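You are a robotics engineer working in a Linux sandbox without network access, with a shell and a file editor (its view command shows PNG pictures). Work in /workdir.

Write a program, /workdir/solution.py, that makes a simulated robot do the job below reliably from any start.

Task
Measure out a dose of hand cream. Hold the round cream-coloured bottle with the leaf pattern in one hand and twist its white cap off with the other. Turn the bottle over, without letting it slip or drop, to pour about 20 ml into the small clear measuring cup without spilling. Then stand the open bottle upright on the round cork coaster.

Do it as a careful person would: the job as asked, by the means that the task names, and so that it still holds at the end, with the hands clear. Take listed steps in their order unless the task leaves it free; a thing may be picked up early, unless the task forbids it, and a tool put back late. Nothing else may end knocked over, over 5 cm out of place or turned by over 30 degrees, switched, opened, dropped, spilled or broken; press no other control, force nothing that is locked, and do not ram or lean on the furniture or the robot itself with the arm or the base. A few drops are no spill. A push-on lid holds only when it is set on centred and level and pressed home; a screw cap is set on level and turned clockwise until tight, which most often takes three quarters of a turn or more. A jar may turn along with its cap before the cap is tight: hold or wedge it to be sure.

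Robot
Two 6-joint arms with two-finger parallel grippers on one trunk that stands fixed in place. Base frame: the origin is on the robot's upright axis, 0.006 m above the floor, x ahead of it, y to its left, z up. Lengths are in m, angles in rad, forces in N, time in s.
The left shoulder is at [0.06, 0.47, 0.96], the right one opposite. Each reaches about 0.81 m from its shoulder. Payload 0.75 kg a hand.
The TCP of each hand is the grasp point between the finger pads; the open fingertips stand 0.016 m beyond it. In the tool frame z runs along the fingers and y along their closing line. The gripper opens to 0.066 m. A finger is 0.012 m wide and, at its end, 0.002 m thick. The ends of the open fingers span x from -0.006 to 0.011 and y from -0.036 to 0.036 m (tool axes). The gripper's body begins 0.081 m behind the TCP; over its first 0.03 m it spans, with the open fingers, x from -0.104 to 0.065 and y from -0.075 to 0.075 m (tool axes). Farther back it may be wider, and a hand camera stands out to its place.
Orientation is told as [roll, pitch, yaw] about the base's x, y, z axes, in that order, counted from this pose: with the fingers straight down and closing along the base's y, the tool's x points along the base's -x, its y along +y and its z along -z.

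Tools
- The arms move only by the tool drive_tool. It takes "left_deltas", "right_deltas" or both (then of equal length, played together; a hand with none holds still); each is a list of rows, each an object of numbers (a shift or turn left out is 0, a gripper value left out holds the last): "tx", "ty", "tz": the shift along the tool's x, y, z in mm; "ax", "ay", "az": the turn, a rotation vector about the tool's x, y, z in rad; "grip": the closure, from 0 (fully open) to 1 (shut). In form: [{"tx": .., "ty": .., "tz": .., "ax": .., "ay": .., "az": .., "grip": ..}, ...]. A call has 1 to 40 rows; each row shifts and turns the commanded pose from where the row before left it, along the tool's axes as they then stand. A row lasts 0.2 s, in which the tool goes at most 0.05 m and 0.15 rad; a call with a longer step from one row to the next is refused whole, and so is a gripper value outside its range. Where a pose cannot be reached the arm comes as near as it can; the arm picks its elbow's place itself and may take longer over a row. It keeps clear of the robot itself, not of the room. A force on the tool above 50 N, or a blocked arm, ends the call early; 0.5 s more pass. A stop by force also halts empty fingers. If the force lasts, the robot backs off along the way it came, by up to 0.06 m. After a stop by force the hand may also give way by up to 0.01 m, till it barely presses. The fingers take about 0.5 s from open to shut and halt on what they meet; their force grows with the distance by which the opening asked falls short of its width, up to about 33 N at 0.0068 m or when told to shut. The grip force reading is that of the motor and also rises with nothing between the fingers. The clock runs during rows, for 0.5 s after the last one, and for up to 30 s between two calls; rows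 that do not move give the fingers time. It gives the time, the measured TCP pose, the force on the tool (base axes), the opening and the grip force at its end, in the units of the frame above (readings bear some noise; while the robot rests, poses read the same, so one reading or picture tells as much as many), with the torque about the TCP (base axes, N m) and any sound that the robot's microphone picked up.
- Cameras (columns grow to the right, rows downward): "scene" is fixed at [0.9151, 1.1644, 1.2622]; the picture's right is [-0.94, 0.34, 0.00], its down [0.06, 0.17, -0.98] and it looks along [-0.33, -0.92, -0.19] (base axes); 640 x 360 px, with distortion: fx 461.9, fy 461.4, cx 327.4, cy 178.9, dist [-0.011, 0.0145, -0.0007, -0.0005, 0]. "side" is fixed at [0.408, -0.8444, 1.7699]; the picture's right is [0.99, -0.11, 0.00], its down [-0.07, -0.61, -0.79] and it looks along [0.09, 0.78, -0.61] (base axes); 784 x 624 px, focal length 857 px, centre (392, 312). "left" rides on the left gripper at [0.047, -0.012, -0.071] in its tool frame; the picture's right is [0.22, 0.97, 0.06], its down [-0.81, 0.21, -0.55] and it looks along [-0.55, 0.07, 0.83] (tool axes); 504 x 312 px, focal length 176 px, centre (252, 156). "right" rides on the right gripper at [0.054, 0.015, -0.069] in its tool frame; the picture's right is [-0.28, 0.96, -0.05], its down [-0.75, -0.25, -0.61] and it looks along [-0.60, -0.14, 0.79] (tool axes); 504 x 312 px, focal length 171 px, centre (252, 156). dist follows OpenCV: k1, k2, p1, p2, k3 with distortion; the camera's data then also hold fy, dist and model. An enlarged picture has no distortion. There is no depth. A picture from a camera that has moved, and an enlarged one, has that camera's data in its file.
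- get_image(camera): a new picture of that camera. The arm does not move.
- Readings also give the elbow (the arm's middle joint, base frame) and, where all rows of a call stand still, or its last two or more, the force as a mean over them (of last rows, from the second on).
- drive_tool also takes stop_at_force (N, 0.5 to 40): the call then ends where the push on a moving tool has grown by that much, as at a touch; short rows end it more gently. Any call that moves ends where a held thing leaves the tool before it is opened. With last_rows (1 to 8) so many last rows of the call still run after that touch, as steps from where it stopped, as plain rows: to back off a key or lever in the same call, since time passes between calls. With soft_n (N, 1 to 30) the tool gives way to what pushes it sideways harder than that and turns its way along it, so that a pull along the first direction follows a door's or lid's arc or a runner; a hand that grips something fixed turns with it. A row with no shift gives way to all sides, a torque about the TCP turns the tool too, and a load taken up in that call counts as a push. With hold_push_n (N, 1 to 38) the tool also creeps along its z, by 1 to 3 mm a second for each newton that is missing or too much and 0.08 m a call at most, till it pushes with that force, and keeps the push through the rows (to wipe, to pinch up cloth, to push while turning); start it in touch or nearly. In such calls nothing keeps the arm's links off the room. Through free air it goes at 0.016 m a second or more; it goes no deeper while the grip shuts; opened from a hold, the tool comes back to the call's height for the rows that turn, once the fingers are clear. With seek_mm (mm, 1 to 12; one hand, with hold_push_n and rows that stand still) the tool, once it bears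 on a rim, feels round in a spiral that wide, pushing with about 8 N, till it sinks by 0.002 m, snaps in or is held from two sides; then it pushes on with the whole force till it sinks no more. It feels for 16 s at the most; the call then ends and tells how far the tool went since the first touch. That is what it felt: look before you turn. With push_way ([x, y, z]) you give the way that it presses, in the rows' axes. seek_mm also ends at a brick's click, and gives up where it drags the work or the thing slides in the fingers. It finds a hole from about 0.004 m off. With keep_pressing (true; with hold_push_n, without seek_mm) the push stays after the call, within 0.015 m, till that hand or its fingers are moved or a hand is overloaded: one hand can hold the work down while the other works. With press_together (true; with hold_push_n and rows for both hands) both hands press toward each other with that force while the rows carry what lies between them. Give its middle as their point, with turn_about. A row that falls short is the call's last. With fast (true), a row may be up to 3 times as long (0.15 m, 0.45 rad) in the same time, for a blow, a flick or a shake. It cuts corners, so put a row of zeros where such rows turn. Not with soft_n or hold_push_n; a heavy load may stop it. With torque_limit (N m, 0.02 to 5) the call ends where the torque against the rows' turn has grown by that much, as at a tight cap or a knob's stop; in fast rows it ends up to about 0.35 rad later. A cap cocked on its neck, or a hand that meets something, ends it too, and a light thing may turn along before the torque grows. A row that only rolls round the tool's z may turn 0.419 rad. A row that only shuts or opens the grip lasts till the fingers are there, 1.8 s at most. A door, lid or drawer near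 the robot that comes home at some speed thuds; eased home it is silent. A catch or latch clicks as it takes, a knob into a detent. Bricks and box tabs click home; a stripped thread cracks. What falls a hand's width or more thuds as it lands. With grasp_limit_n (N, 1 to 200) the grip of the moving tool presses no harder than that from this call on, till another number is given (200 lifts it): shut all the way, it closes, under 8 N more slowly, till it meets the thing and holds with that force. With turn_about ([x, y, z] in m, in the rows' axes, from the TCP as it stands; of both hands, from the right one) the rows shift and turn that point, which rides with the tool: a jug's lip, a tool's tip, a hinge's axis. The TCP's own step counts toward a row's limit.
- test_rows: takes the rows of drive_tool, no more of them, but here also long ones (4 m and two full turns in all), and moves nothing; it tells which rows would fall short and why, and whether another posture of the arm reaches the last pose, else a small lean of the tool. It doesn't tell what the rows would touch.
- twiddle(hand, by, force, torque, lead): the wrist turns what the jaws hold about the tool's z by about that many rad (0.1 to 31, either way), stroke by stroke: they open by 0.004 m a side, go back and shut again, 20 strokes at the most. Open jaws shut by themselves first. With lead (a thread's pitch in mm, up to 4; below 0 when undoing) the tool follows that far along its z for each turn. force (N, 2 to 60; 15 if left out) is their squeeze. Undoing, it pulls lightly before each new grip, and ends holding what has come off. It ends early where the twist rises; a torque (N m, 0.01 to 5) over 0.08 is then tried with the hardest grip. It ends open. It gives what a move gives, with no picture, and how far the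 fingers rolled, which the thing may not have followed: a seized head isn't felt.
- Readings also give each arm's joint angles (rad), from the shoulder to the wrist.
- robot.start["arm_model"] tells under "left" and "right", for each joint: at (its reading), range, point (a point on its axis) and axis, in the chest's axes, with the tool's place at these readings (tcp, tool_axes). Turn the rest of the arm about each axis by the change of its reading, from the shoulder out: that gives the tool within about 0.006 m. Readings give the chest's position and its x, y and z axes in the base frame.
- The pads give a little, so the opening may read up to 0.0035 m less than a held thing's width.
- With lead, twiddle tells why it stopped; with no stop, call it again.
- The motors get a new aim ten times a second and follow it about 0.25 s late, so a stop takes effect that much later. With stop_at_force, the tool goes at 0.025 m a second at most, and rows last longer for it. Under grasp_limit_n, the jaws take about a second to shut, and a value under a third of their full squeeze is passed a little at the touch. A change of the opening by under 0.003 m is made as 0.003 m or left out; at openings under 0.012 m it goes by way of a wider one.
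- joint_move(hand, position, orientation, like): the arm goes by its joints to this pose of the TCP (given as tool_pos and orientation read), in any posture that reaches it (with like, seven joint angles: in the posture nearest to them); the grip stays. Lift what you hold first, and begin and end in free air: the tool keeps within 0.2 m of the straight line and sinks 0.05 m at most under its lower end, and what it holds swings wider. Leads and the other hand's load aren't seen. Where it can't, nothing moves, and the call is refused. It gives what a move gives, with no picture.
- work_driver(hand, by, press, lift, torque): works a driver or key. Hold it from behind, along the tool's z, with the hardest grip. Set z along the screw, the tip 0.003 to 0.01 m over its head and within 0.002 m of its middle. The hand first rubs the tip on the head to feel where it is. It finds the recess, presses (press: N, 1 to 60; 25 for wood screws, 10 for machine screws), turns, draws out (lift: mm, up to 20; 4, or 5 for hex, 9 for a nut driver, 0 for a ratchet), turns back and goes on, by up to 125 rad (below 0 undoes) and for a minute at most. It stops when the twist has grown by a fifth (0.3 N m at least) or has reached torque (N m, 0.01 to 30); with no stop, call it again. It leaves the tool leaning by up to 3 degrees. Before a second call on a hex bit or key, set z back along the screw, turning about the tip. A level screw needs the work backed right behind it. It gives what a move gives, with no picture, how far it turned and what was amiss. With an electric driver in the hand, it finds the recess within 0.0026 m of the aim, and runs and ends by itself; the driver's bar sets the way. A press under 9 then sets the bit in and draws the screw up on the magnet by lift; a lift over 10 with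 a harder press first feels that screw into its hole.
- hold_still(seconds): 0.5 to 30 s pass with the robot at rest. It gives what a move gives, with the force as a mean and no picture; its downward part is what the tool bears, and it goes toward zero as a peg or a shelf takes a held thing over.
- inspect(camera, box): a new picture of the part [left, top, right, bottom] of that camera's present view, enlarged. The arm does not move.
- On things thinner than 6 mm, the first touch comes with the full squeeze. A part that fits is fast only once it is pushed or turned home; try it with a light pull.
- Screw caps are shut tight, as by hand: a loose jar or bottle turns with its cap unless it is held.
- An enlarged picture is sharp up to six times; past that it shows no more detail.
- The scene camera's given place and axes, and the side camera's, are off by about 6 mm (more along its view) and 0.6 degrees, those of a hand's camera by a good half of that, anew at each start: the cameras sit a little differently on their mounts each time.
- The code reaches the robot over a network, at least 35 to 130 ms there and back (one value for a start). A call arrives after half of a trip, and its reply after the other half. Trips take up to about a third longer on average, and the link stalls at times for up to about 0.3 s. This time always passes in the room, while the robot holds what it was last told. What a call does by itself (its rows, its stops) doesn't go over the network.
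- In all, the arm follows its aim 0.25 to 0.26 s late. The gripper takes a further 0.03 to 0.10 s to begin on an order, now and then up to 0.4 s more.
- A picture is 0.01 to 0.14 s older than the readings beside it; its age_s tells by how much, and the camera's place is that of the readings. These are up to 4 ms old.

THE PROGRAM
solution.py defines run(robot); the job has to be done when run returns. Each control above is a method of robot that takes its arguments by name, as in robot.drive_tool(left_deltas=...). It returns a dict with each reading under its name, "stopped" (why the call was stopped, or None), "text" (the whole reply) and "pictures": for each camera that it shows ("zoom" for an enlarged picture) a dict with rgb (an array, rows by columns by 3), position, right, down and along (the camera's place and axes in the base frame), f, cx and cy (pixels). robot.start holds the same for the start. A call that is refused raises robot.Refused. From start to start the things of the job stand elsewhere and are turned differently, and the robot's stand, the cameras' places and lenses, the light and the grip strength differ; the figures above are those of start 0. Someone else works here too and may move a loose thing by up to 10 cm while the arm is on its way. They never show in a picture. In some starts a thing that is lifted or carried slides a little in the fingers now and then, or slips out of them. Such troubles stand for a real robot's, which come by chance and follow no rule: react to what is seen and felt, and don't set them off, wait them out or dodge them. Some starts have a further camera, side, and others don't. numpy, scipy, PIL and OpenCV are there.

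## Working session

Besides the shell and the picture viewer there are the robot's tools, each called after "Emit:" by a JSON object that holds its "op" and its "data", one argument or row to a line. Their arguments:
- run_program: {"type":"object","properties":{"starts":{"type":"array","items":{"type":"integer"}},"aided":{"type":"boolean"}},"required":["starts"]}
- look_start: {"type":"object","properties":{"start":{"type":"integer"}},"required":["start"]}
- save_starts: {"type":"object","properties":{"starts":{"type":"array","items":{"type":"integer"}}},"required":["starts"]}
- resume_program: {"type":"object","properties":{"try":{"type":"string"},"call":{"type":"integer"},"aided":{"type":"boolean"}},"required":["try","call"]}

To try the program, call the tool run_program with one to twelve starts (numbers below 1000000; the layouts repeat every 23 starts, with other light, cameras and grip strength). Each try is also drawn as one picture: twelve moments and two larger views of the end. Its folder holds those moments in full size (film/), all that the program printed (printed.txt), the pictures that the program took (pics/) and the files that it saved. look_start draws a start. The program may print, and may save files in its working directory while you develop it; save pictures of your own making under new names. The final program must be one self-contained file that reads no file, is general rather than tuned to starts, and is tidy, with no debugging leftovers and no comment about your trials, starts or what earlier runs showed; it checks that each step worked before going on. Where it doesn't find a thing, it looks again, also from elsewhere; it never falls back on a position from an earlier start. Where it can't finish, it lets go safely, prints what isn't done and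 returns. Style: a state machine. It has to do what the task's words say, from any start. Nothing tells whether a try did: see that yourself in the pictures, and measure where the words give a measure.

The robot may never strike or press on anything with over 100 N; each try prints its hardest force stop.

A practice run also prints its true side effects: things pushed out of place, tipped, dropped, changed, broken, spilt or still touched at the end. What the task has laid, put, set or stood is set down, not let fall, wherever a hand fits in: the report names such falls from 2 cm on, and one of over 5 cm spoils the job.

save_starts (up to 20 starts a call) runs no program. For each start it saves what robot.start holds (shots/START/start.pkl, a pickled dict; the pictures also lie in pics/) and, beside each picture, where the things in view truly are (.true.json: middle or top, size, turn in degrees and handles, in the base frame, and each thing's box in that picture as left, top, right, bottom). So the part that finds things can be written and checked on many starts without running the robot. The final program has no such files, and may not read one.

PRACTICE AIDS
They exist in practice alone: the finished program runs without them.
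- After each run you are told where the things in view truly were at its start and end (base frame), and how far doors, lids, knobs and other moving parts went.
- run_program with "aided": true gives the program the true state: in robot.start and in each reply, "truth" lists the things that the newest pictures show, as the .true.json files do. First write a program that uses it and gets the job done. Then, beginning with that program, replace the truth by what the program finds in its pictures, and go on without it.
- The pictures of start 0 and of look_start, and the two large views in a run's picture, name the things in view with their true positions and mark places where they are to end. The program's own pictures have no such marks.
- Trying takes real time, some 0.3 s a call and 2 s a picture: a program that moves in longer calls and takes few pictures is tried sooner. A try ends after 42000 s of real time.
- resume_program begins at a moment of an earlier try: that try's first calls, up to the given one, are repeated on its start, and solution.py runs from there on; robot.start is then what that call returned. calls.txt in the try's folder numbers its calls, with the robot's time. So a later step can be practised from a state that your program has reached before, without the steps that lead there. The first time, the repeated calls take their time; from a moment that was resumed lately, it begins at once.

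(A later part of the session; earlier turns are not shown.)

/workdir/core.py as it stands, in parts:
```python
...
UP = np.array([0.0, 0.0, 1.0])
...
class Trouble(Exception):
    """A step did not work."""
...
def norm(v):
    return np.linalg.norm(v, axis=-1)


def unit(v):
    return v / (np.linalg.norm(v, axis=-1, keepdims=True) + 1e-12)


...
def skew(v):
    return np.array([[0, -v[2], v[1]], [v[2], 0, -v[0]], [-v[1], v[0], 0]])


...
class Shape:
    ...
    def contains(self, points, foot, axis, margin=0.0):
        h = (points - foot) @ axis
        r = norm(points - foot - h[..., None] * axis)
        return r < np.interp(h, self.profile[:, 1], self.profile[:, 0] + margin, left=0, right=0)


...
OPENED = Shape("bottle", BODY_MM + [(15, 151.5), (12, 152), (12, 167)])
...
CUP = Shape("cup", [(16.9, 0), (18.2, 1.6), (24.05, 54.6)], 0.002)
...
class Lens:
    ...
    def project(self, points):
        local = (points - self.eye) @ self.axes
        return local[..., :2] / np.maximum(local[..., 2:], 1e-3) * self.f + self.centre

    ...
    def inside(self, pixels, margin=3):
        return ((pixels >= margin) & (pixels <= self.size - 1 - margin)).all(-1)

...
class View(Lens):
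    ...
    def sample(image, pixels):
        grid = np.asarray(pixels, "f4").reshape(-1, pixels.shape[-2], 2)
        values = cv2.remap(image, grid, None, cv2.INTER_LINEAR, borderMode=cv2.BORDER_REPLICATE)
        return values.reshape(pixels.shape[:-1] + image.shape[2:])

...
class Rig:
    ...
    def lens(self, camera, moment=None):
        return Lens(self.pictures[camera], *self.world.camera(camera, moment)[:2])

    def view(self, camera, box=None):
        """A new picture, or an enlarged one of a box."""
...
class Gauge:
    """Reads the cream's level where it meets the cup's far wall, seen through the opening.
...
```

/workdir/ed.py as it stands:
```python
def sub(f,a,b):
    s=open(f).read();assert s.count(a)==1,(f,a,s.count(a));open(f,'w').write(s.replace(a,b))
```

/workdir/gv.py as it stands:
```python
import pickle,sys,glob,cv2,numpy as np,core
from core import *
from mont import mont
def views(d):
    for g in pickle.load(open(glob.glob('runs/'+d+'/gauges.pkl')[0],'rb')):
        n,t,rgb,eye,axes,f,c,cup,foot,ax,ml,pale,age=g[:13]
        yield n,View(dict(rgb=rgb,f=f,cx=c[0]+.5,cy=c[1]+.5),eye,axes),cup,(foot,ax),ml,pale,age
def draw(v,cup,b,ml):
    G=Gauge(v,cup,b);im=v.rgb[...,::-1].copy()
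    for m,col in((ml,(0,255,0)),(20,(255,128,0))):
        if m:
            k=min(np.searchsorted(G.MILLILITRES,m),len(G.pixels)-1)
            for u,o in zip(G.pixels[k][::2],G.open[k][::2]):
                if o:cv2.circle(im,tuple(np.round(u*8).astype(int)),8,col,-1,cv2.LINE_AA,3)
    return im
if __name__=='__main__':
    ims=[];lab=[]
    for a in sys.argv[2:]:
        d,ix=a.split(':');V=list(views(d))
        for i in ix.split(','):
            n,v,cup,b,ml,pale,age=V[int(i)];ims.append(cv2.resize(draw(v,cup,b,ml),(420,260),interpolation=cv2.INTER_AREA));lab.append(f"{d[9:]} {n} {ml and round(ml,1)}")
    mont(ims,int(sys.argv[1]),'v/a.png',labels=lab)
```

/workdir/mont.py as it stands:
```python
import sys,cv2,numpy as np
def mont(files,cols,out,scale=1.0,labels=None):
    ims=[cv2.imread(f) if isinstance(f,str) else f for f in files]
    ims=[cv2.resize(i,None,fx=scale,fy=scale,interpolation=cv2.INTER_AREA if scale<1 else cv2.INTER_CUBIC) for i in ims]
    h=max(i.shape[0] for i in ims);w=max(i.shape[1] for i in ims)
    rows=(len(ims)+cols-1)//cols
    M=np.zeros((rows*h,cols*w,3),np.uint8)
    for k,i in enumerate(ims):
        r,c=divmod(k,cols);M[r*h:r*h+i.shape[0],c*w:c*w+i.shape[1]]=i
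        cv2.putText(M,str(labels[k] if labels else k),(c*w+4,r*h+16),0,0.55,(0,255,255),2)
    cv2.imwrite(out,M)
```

View /workdir/v/a.png

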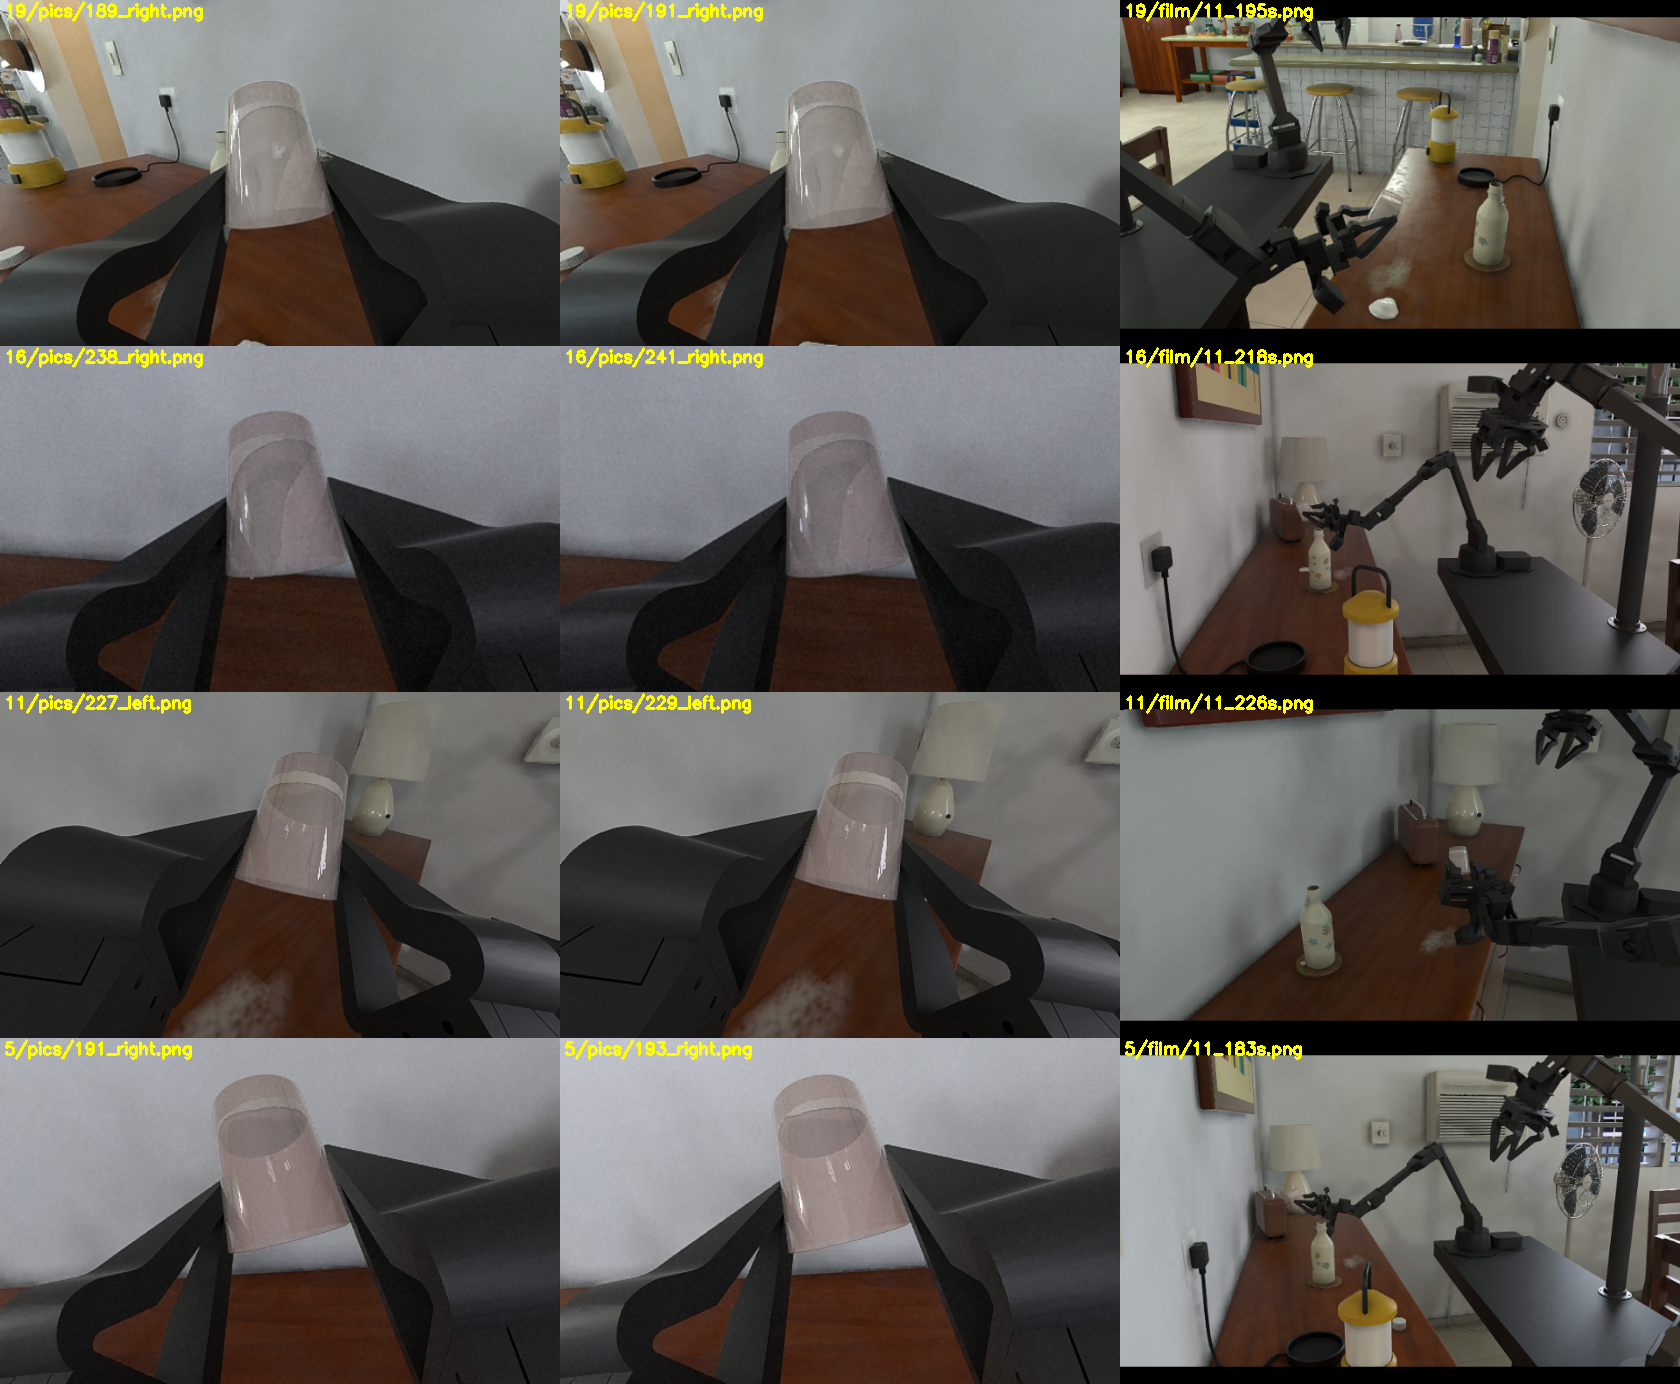

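```bash
cd /workdir; python3 gv.py 4 019_start12:0,1,2,-1 019_start11:5,6,-1 019_start5:3,-1 019_start16:7,8,10,11 019_start19:5,6 019_start7:6; grep -E "^===|^[a-z_]+:" runs/019_start12/printed.txt | cut -c1-170; tail -22 runs/019_start12/printed.txt | grep -v '^ *$' | cut -c1-150
```

```text
=== start call 0 t=0.0 wall 0 
=== survey call 6 t=3.3 wall 9 
=== pick_up call 59 t=39.5 wall 109 bottle [0.504 0.002 0.969] true-est [-0. -2. -3.] tilt 0/0 | cup [ 0.627 -0.027  0.912] true-est [-0. -2. -2.] tilt 0/0 | coaster [0.5
=== uncap call 70 t=55.0 wall 144 bottle [0.505 0.    0.997] true-est [-1. -2. -2.] tilt 1/1 | cup [ 0.627 -0.026  0.911] true-est [-0. -3. -1.] tilt 0/0 | coaster [0.581
=== park_cap call 91 t=91.3 wall 260 bottle [ 0.463 -0.013  1.007] true-est [-0. -2. -1.] tilt 29/28 | cup [ 0.628 -0.026  0.911] true-est [-1. -3. -1.] tilt 0/0 | coaste
=== stand call 136 t=135.5 wall 916 bottle [ 0.573 -0.046  1.019] true-est [-2. -2. -1.] tilt 51/51 | cup [ 0.629 -0.027  0.911] true-est [-2. -2. -1.] tilt 0/0 | coaster
=== check call 151 t=156.0 wall 1156 bottle [0.587 0.267 0.973] true-est [-1. -4. -2.] tilt 0/0 | cup [ 0.629 -0.027  0.912] true-est [-2. -2. -2.] tilt 0/0 | coaster [0.
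=== end 170 179.9 bottle [0.586 0.267 0.973] true-est [-0. -4. -2.] tilt 0/0 | cup [ 0.629 -0.027  0.911] true-est [-28. -92.  -1.] tilt 0/0 | coaster [0.584 0.269 0.887]
   spot left coaster out of view
   [143] spot side coaster share 0.88 seen 0.88 surprise 1.0 doubt 0.6 moved [ 1.1 -0.1 12.8]
   [144] settle left 1 moves miss [-0.1 -1.7 -2. ]
   [145] settle left 1 moves miss [-0.1  0.4  0.6]
       bottle centre=[0.584, 0.265, 0.971] yaw=-77.0 tilt=1 foot_top_z=[0.886, 1.056] in tool [ 6.8 -2.9  3.7]
   [149] grip left 0 -> 0.0657
       bottle centre=[0.586, 0.263, 0.971] yaw=-77.0 tilt=0 foot_top_z=[0.887, 1.055] in tool [ 6.7 -4.1  6.3]
=== check call 151 t=156.0 wall 1156 bottle [0.587 0.267 0.973] true-est [-1. -4. -2.] tilt 0/0 | cup [ 0.629 -0.027  0.912] true-est [-2. -2. -2.] ti
   [152] spot left bottle share 0.96 seen 0.96 surprise 1.2 doubt 4.7 moved [-2.   0.4  2. ]
   [153] spot right bottle share 0.91 seen 0.91 surprise 1.3 doubt 1.4 moved [-0.1 -2.5  2.7]
   [154] spot left coaster share 0.96 seen 0.96 surprise 0.8 doubt 0.7 moved [-3.1  1.1  4.7]
   [155] spot right coaster share 0.89 seen 0.89 surprise 2.1 doubt 0.6 moved [-1.4 -6.3  3.2]
   [157] spot left cup share 0.23 seen 0.23 surprise 13.0 doubt 0.7 moved [-9.8 -4.6  0.6]
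   [158] spot right cup share 0.17 seen 0.17 surprise 5.4 doubt 0.6 moved [ 2.1 -2.6  8.1]
   [159] spot side cup share 0.00 seen 0.00 surprise 0.0 doubt 0.3 moved [ 9.7 -0.9 -2.3]
   [160] spot scene cup share 0.05 seen 0.05 surprise 4.1 doubt 0.5 moved [-8.5 -1.8  2.6]
   [161] settle left 0 moves miss [1.  1.6 0.8]
   [162] settle left 0 moves miss [1.1 1.1 3.4]
   [163] grip left 1 -> 0.0
   [164] grip left 1 -> 0.0
=== end 170 179.9 bottle [0.586 0.267 0.973] true-est [-0. -4. -2.] tilt 0/0 | cup [ 0.629 -0.027  0.911] true-est [-28. -92.  -1.] tilt 0/0 | coaster
```

View /workdir/v/a.png

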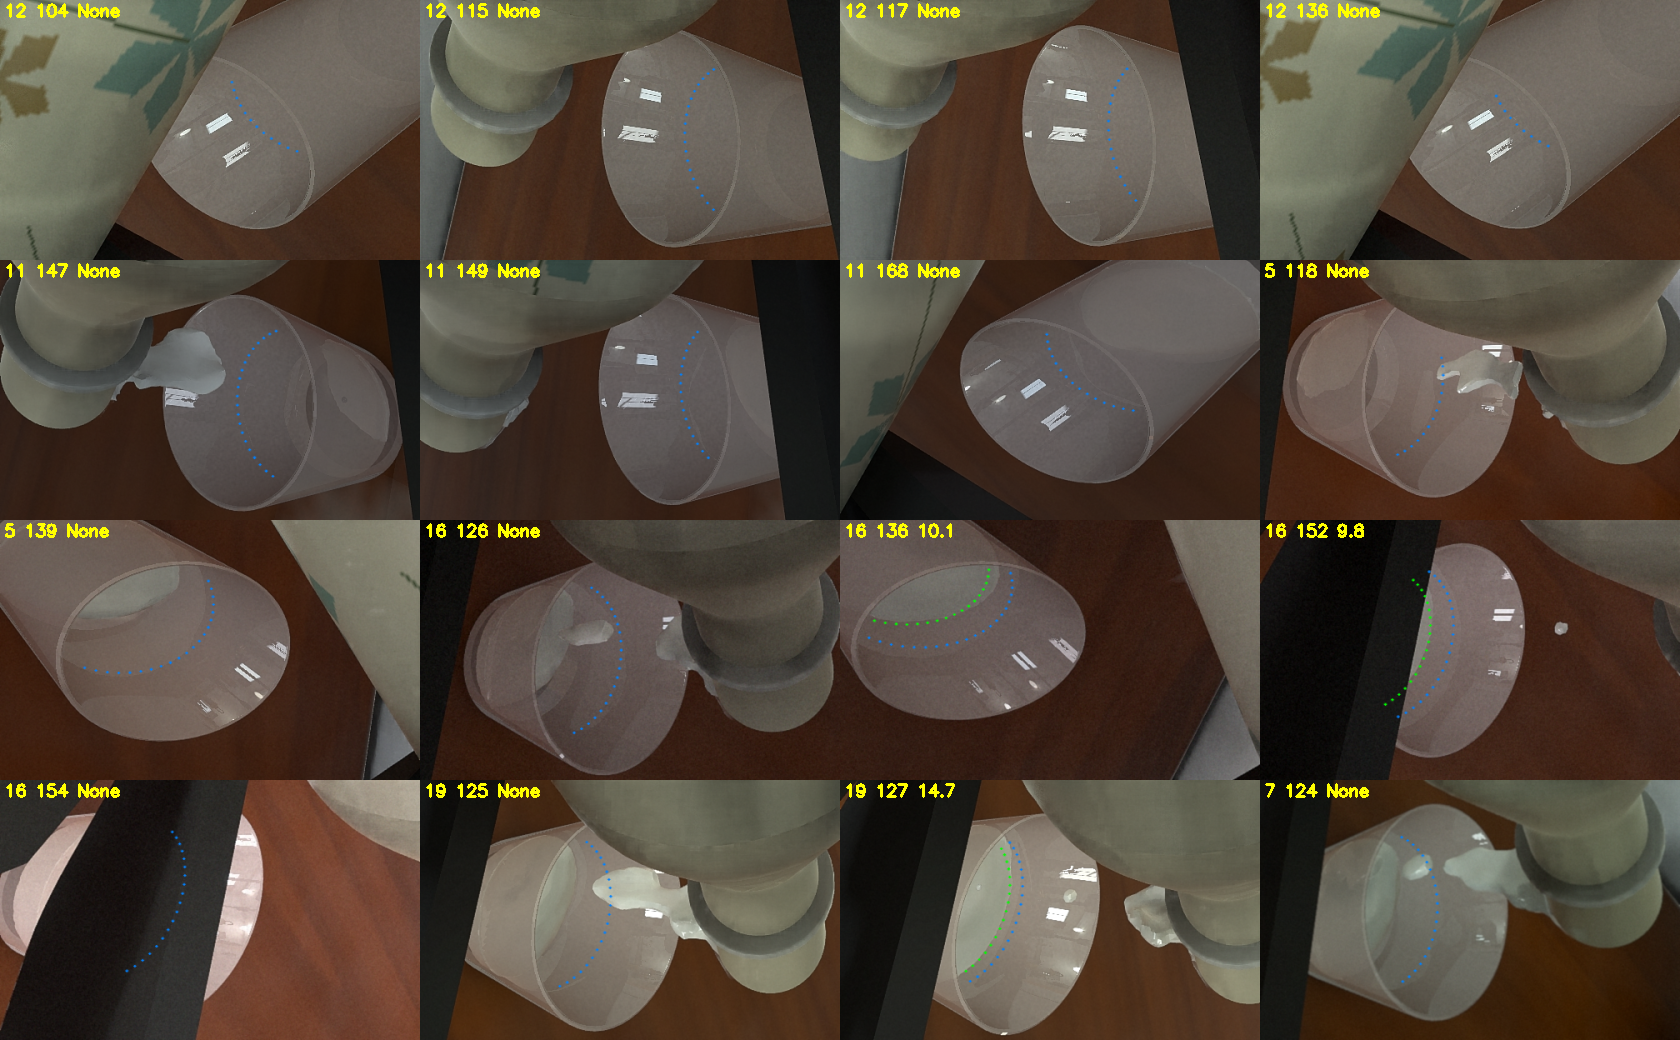

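```bash
cd /workdir; cat > t22.py <<'E'
from gv import *
np.set_printoptions(precision=2,suppress=True,linewidth=200)
for d in sorted(glob.glob('runs/01[89]*/gauges.pkl')):
    d=d.split('/')[1];V=list(views(d))
    if not V:continue
    for peek in(0,1):
        W=[];C=[];B=[]
        for n,v,cup,b,ml,pale,age in V:
            if (b[1][2]>0.3)!=peek or (d[-2:]=='16' and n>140):continue
            G=Gauge(v,cup,b);t=v.sample(cv2.GaussianBlur(v.tints,(0,0),1.2),G.pixels);ml_=G.MILLILITRES[:,None]
            up=G.open&(ml_>(ml or 0)+5)&(G.HEIGHTS[:,None]<.04);t=t-[0,0,np.median(t[up][:,2])]
            if not W:W.append(t[up])
            if ml and ml>9:C.append(t[G.open&(ml_<ml-2)])
        W=np.vstack(W);P=lambda x:np.percentile(x,[5,50,95],axis=0).T
        print(d[9:].ljust(2),peek,'pale %.2f'%pale,'wall',*P(W)[:2],*(['cream',*P(np.vstack(C))] if C else []))
E
python3 t22.py
```

```text
13 0 pale 0.06 wall [0.07 0.09 0.1 ] [-0.01  0.    0.03] cream [-0.02 -0.    0.02] [0.02 0.03 0.04] [0.06 0.18 0.31]
13 1 pale 0.06 wall [0.08 0.09 0.11] [-0.01  0.    0.02] cream [-0.01 -0.01  0.  ] [0.02 0.03 0.04] [0.1  0.24 0.29]
18 0 pale -0.11 wall [-0.05 -0.03 -0.  ] [0.05 0.06 0.08] cream [-0.13 -0.12 -0.1 ] [0.06 0.08 0.08] [0.06 0.37 0.39]
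18 1 pale -0.11 wall [-0.04 -0.02  0.01] [0.05 0.06 0.09] cream [-0.12 -0.12 -0.12] [0.08 0.08 0.09] [0.29 0.31 0.33]
2  0 pale 0.03 wall [0.03 0.06 0.08] [0.06 0.08 0.1 ] cream [-0.07 -0.06 -0.05] [0.06 0.07 0.07] [0.11 0.18 0.28]
2  1 pale 0.03 wall [0.04 0.05 0.09] [0.05 0.07 0.1 ] cream [-0.07 -0.07 -0.06] [0.07 0.07 0.08] [0.22 0.25 0.26]
6  0 pale -0.04 wall [0.06 0.08 0.11] [0.11 0.12 0.14] cream [-0.03 -0.02 -0.01] [0.12 0.13 0.14] [0.24 0.29 0.32]
6  1 pale -0.04 wall [0.   0.08 0.11] [0.08 0.12 0.14] cream [-0.02 -0.01 -0.01] [0.12 0.13 0.14] [0.26 0.27 0.28]
9  0 pale -0.05 wall [0.01 0.03 0.06] [0.06 0.07 0.09] cream [-0.07 -0.07 -0.05] [0.07 0.08 0.09] [0.23 0.31 0.35]
9  1 pale -0.05 wall [0.03 0.04 0.06] [0.06 0.07 0.09] cream [-0.07 -0.07 -0.06] [0.07 0.08 0.08] [0.24 0.26 0.27]
11 0 pale 0.02 wall [0.05 0.06 0.09] [-0.    0.01  0.03]
11 1 pale 0.02 wall [0.03 0.06 0.08] [-0.02  0.    0.03]
12 0 pale 0.07 wall [0.05 0.06 0.08] [0.06 0.08 0.09]
12 1 pale 0.07 wall [-0.01  0.06  0.07] [0.03 0.07 0.08]
16 0 pale 0.01 wall [0.13 0.14 0.18] [0.02 0.04 0.06]
16 1 pale 0.01 wall [0.12 0.14 0.17] [0.02 0.04 0.07] cream [0.02 0.03 0.04] [0.04 0.05 0.06] [0.15 0.19 0.24]
19 0 pale -0.01 wall [0.07 0.08 0.09] [0.09 0.1  0.11] cream [-0.03 -0.02 -0.01] [0.1  0.11 0.12] [0.12 0.15 0.21]
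19 1 pale -0.01 wall [0.07 0.08 0.1 ] [0.09 0.1  0.11] cream [-0.02 -0.02 -0.01] [0.09 0.1  0.1 ] [0.21 0.25 0.26]
5  0 pale 0.04 wall [0.12 0.14 0.17] [0.05 0.07 0.09]
5  1 pale 0.04 wall [0.12 0.14 0.19] [0.04 0.07 0.12]
7  0 pale -0.07 wall [0.01 0.02 0.04] [0.08 0.09 0.11] cream [-0.08 -0.08 -0.06] [0.1  0.1  0.11] [0.08 0.16 0.25]
7  1 pale -0.07 wall [0.01 0.02 0.04] [0.08 0.09 0.11] cream [-0.08 -0.08 -0.07] [0.1  0.11 0.12] [0.14 0.19 0.31]
```

```bash
cd /workdir; cat > t23.py <<'E'
from gv import *
ims=[]
for d,i in (('019_start12',0),('019_start12',1),('018_start2',7),('018_start2',8),('018_start13',-2),('018_start6',-1),('018_start6',8),('019_start11',5)):
    n,v,cup,b,ml,pale,age=list(views(d))[i];G=Gauge(v,cup,b);T=cv2.GaussianBlur(v.tints,(0,0),1.2)
    t=v.sample(T,G.pixels);ref=np.median(t[G.open&(G.HEIGHTS[:,None]>.038)],0);D=T-ref
    for k in (0,1):
        f=-D[...,0]+k*D[...,1];ims.append(cv2.resize(cv2.applyColorMap(np.clip((f+.05)/.2*255,0,255).astype('u1'),cv2.COLORMAP_JET),(400,248)))
mont(ims,4,'v/a.png')
E
python3 t23.py
```

```text
(no output)
```

View /workdir/v/a.png

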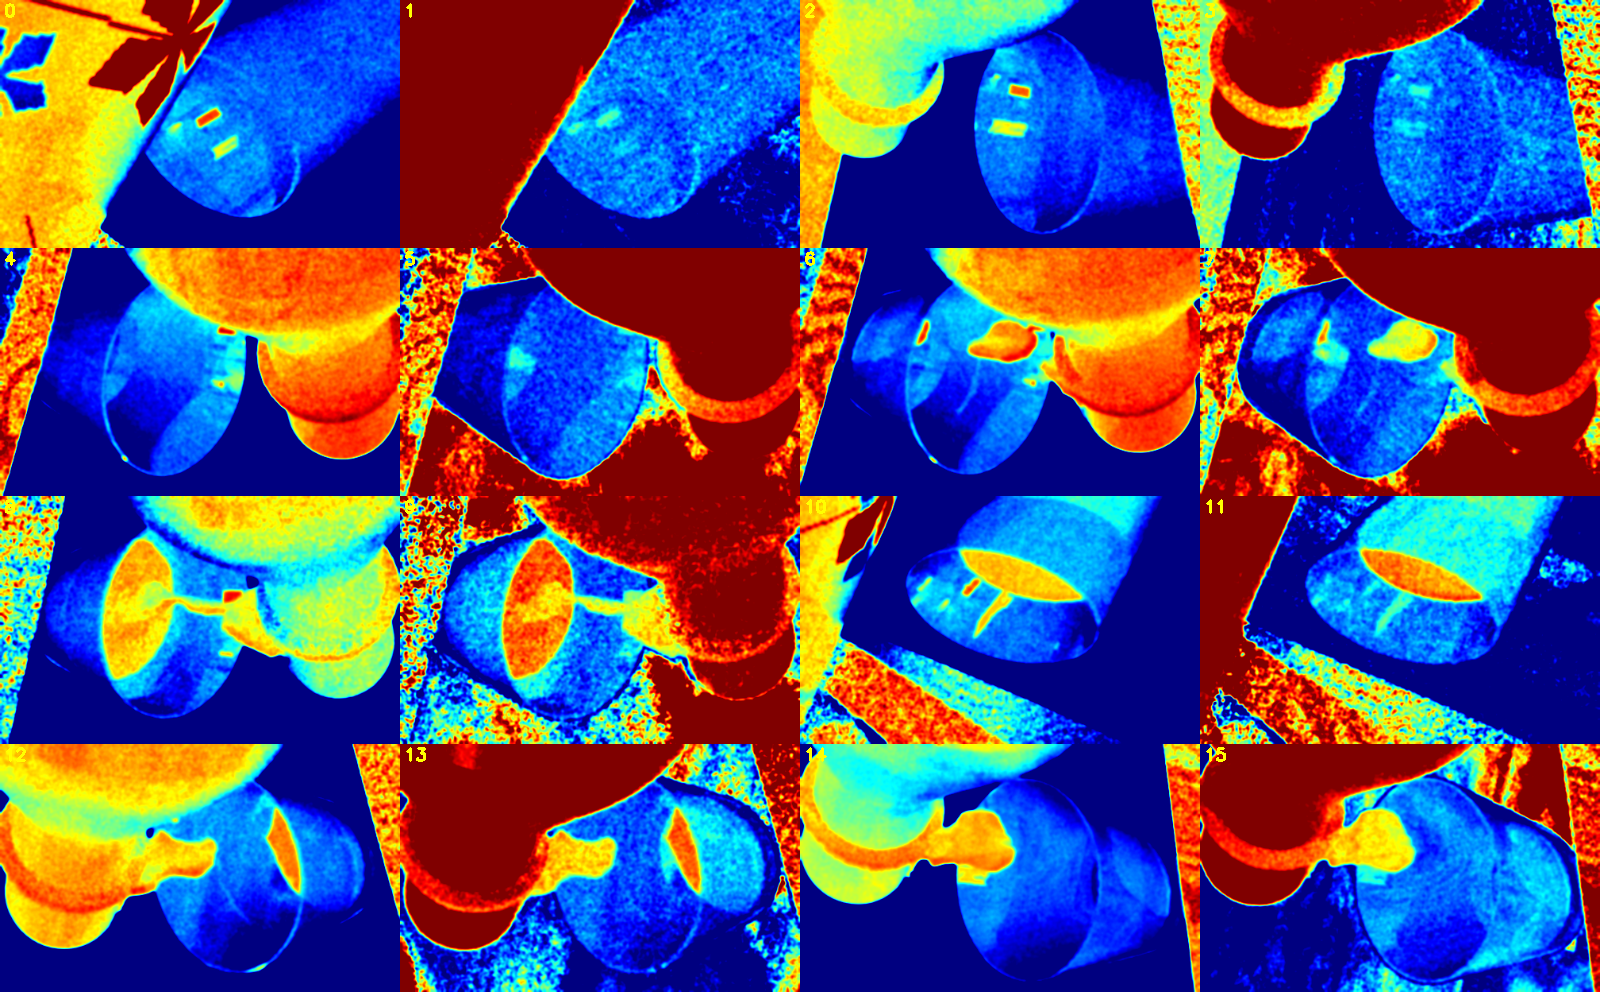

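```bash
cd /workdir; cat > src/f_gauge.py <<'E'


# ---------------------------------------------------------------------------- the level in the cup

class Gauge:
    """Reads the cream's level where it meets the cup's far wall, seen through the opening.

    The clear wall has a pink tinge, which the cream lacks.
    """
    HEIGHTS = np.arange(0.0085, 0.0525, 0.00025)
    RADII = 0.01635 + 0.137 * (HEIGHTS - HEIGHTS[0])
    MILLILITRES = np.r_[0, np.cumsum(np.pi * RADII[1:] * RADII[:-1] * np.diff(HEIGHTS))] * 1e6
    RIM_RADIUS = 0.0218

    def __init__(self, lens, cup, bottle):
        away = unit((cup - lens.eye) * [1, 1, 0])
        turns = np.linspace(-1.25, 1.25, 41)
        spokes = np.outer(np.cos(turns), away) + np.outer(np.sin(turns), skew(UP) @ away)
        wall = cup + self.HEIGHTS[:, None, None] * UP + self.RADII[:, None, None] * spokes
        rays = lens.eye - wall
        at_rim = wall + rays * ((cup[2] + CUP.height - wall[..., 2]) / rays[..., 2])[..., None]
        on_the_way = wall[::4, :, None] + rays[::4, :, None] * np.linspace(0.1, 0.8, 30)[:, None]
        hidden = OPENED.contains(on_the_way, *bottle, margin=0.005).any(-1).repeat(4, 0)
        self.pixels = lens.project(wall)
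        self.open = (norm((at_rim - cup)[..., :2]) < self.RIM_RADIUS) & lens.inside(self.pixels) & ~hidden

    def read(self, view):
        """The amount in ml (0 while no level shows), and the share of the wall that cream covers."""
        tints = view.sample(cv2.GaussianBlur(view.tints, (0, 0), 1.2), self.pixels)
        dry = self.open & (self.HEIGHTS[:, None] > 0.043)
        if dry.sum() < 100:
            raise Trouble("the inside of the cup is hidden")
        red, yellow, light = np.moveaxis(tints - np.median(tints[dry], axis=0), -1, 0)
        shown = self.open & (np.abs(light) < 0.6) & (yellow < 0.07)
        cream = np.clip((np.minimum(yellow, 0) - red - 0.04) / 0.025, -1, 1) * shown
        covered = (cream > 0.5).sum() / shown.sum()
        score = np.cumsum(cream, axis=0)
        top, wet = score.argmax(0), score.max(0) > 3
        if wet.sum() < 10:
            return 0.0, covered
        level = int(np.percentile(top[wet], 35))
        telling = shown[max(level - 6, 0)]
        if (wet & telling).sum() < max(10, 0.8 * telling.sum()):
            return 0.0, covered
        return self.MILLILITRES[top[wet & (np.abs(top - level) < 16)]].mean(), covered
E
cat src/[a-k]_*.py > core.py; cat > t24.py <<'E'
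from gv import *
for d in sorted(glob.glob('runs/'+sys.argv[1]+'*/gauges.pkl')):
    d=d.split('/')[1];o=[]
    for n,v,cup,b,ml,pale,age in views(d):
        try:a,c=Gauge(v,cup,b).read(v);s=(f'{a:.1f}' if a else '')+(f'({ml-a:+.1f})' if ml and abs(ml-a)>.5 else '')+f'c{c*100:.0f}'
        except Trouble:s='X'
        if not o or o[-1]!=s:o.append(s)
    print(d[9:],*o)
E
python3 t24.py '01[89]'
```

```text
11
13 c0 c15 (+3.6)c14 3.5(+2.3)c21 6.0(+2.9)c29 7.8(+2.6)c44 9.8(+2.1)c44 10.4(+2.1)c41 12.1(+1.7)c43 12.9(+1.4)c39 14.3(+1.1)c45 23.1(+0.6)c35
18 c0 c6 c9 c6 c5 c11 3.1c19 5.6(-0.7)c21 7.9c25 8.9c29 10.2c30 11.3c33 12.3(-0.6)c34 13.3(-0.6)c37 14.5(-0.8)c43 15.9c44 22.9(+0.7)c39
2 c0 c3 c2 c1 c6 c0 c5 (+2.0)c6 4.3c13 5.8(+0.8)c21 7.5c21 8.8(+0.5)c24 10.3(+0.7)c28 11.2c31 12.4(+0.6)c33 13.4(+0.6)c40 14.5c43 15.1c39 21.0(+0.6)c33
6 c0 c10 c7 c18 4.2c32 6.8(-1.4)c27 8.8(-0.7)c43 10.1c43 11.5c38 13.6c53 14.9c49 15.8c52 24.9(-0.7)c22
9 c0 c25 c12 c4 c9 c11 c5 c10 c25 c24 c28 7.3(-1.1)c30 8.4(-0.7)c35 8.8(-0.9)c32 9.7(-0.8)c38 10.5c40 11.2c41 12.1c49 12.9c42 13.0c41 13.6c43 13.9c50 15.3c48 23.3c41
11 c0 c10 c0
12 c0
16 c0 c10 10.8(-0.6)c19 11.0c14 10.4(-0.7)c7 c0 c1 c5 c8 c7 c6 c8 c2 c6 c12 c10 11.0c18
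19 c0 c15 14.9c26 16.0c28 16.7c30 19.4c34
5 c0 c3 c0 c4
7 c0 c14 13.5c25 14.3c28 14.9c37 16.2c31 16.6c32 19.6c36
```

```bash
cd /workdir; python3 - <<'E'
from ed import sub
sub('src/f_gauge.py','> 0.043)','> 0.038)')
sub('src/f_gauge.py','''        red, yellow, light = np.moveaxis(tints - np.median(tints[dry], axis=0), -1, 0)
        shown = self.open & (np.abs(light) < 0.6) & (yellow < 0.07)
        cream = np.clip((np.minimum(yellow, 0) - red - 0.04) / 0.025, -1, 1) * shown
''','''        red, yellow, light = np.moveaxis(tints - np.median(tints[dry], axis=0), -1, 0)
        pink = red - 0.5 * np.minimum(yellow, 0)
        shown = self.open & (np.abs(light) < 0.5) & (yellow < 0.07)
        cream = np.clip((np.percentile(pink[shown], 75) - pink - 0.055) / 0.025, -1, 1) * shown
''')
E
cat src/[a-k]_*.py > core.py;python3 t24.py '01[89]'
```

```text
11
13 c0 c1 c0 c17 c16 (+3.6)c16 3.6(+2.2)c22 5.9(+3.0)c28 7.8(+2.7)c44 9.7(+2.2)c43 10.3(+2.3)c39 11.9(+1.9)c41 12.8(+1.5)c34 14.0(+1.4)c40 22.9(+0.8)c35
18 c0 c6 c9 c6 c4 c9 2.7c16 5.2c17 7.7c24 8.7c27 9.9c27 11.0c32 11.8c32 13.0c36 14.1c41 15.6c43 22.7(+0.9)c39
2 c0 c1 c0 c5 c3 c2 c7 c1 c5 (+2.0)c6 4.3c13 5.8(+0.8)c21 7.4c21 8.7(+0.6)c24 10.2(+0.7)c28 11.1c31 12.3(+0.6)c32 13.2(+0.7)c39 14.3(+0.6)c43 15.0(+0.5)c39 21.0(+0.7)c33
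6 c0 c1 c0 c1 c11 c8 c17 4.2c31 6.7(-1.3)c27 8.6c42 9.9c42 11.4c37 13.4c51 14.6c48 15.6c50 24.6c23
9 c0 c22 c11 c4 c9 c10 c5 c9 c23 c21 c25 6.7(-0.5)c27 7.9c32 8.3c29 9.3c35 10.2c38 10.8c37 11.8c45 12.5c40 12.6c39 13.2c41 13.5(+0.7)c46 14.8(+0.5)c46 22.9c41
11 c1 c0 c1 c0 c11 c0 c1
12 c0
16 c1 c0 c10 10.7(-0.6)c19 10.9c14 10.4(-0.6)c7 c0 10.9c19
19 c0 c16 14.9c27 15.8c28 16.8c31 19.3c34
5 c1 c4 c0 c4
7 c0 c14 13.4c25 14.3c27 14.9c35 16.0c30 16.2c31 19.4c36
```

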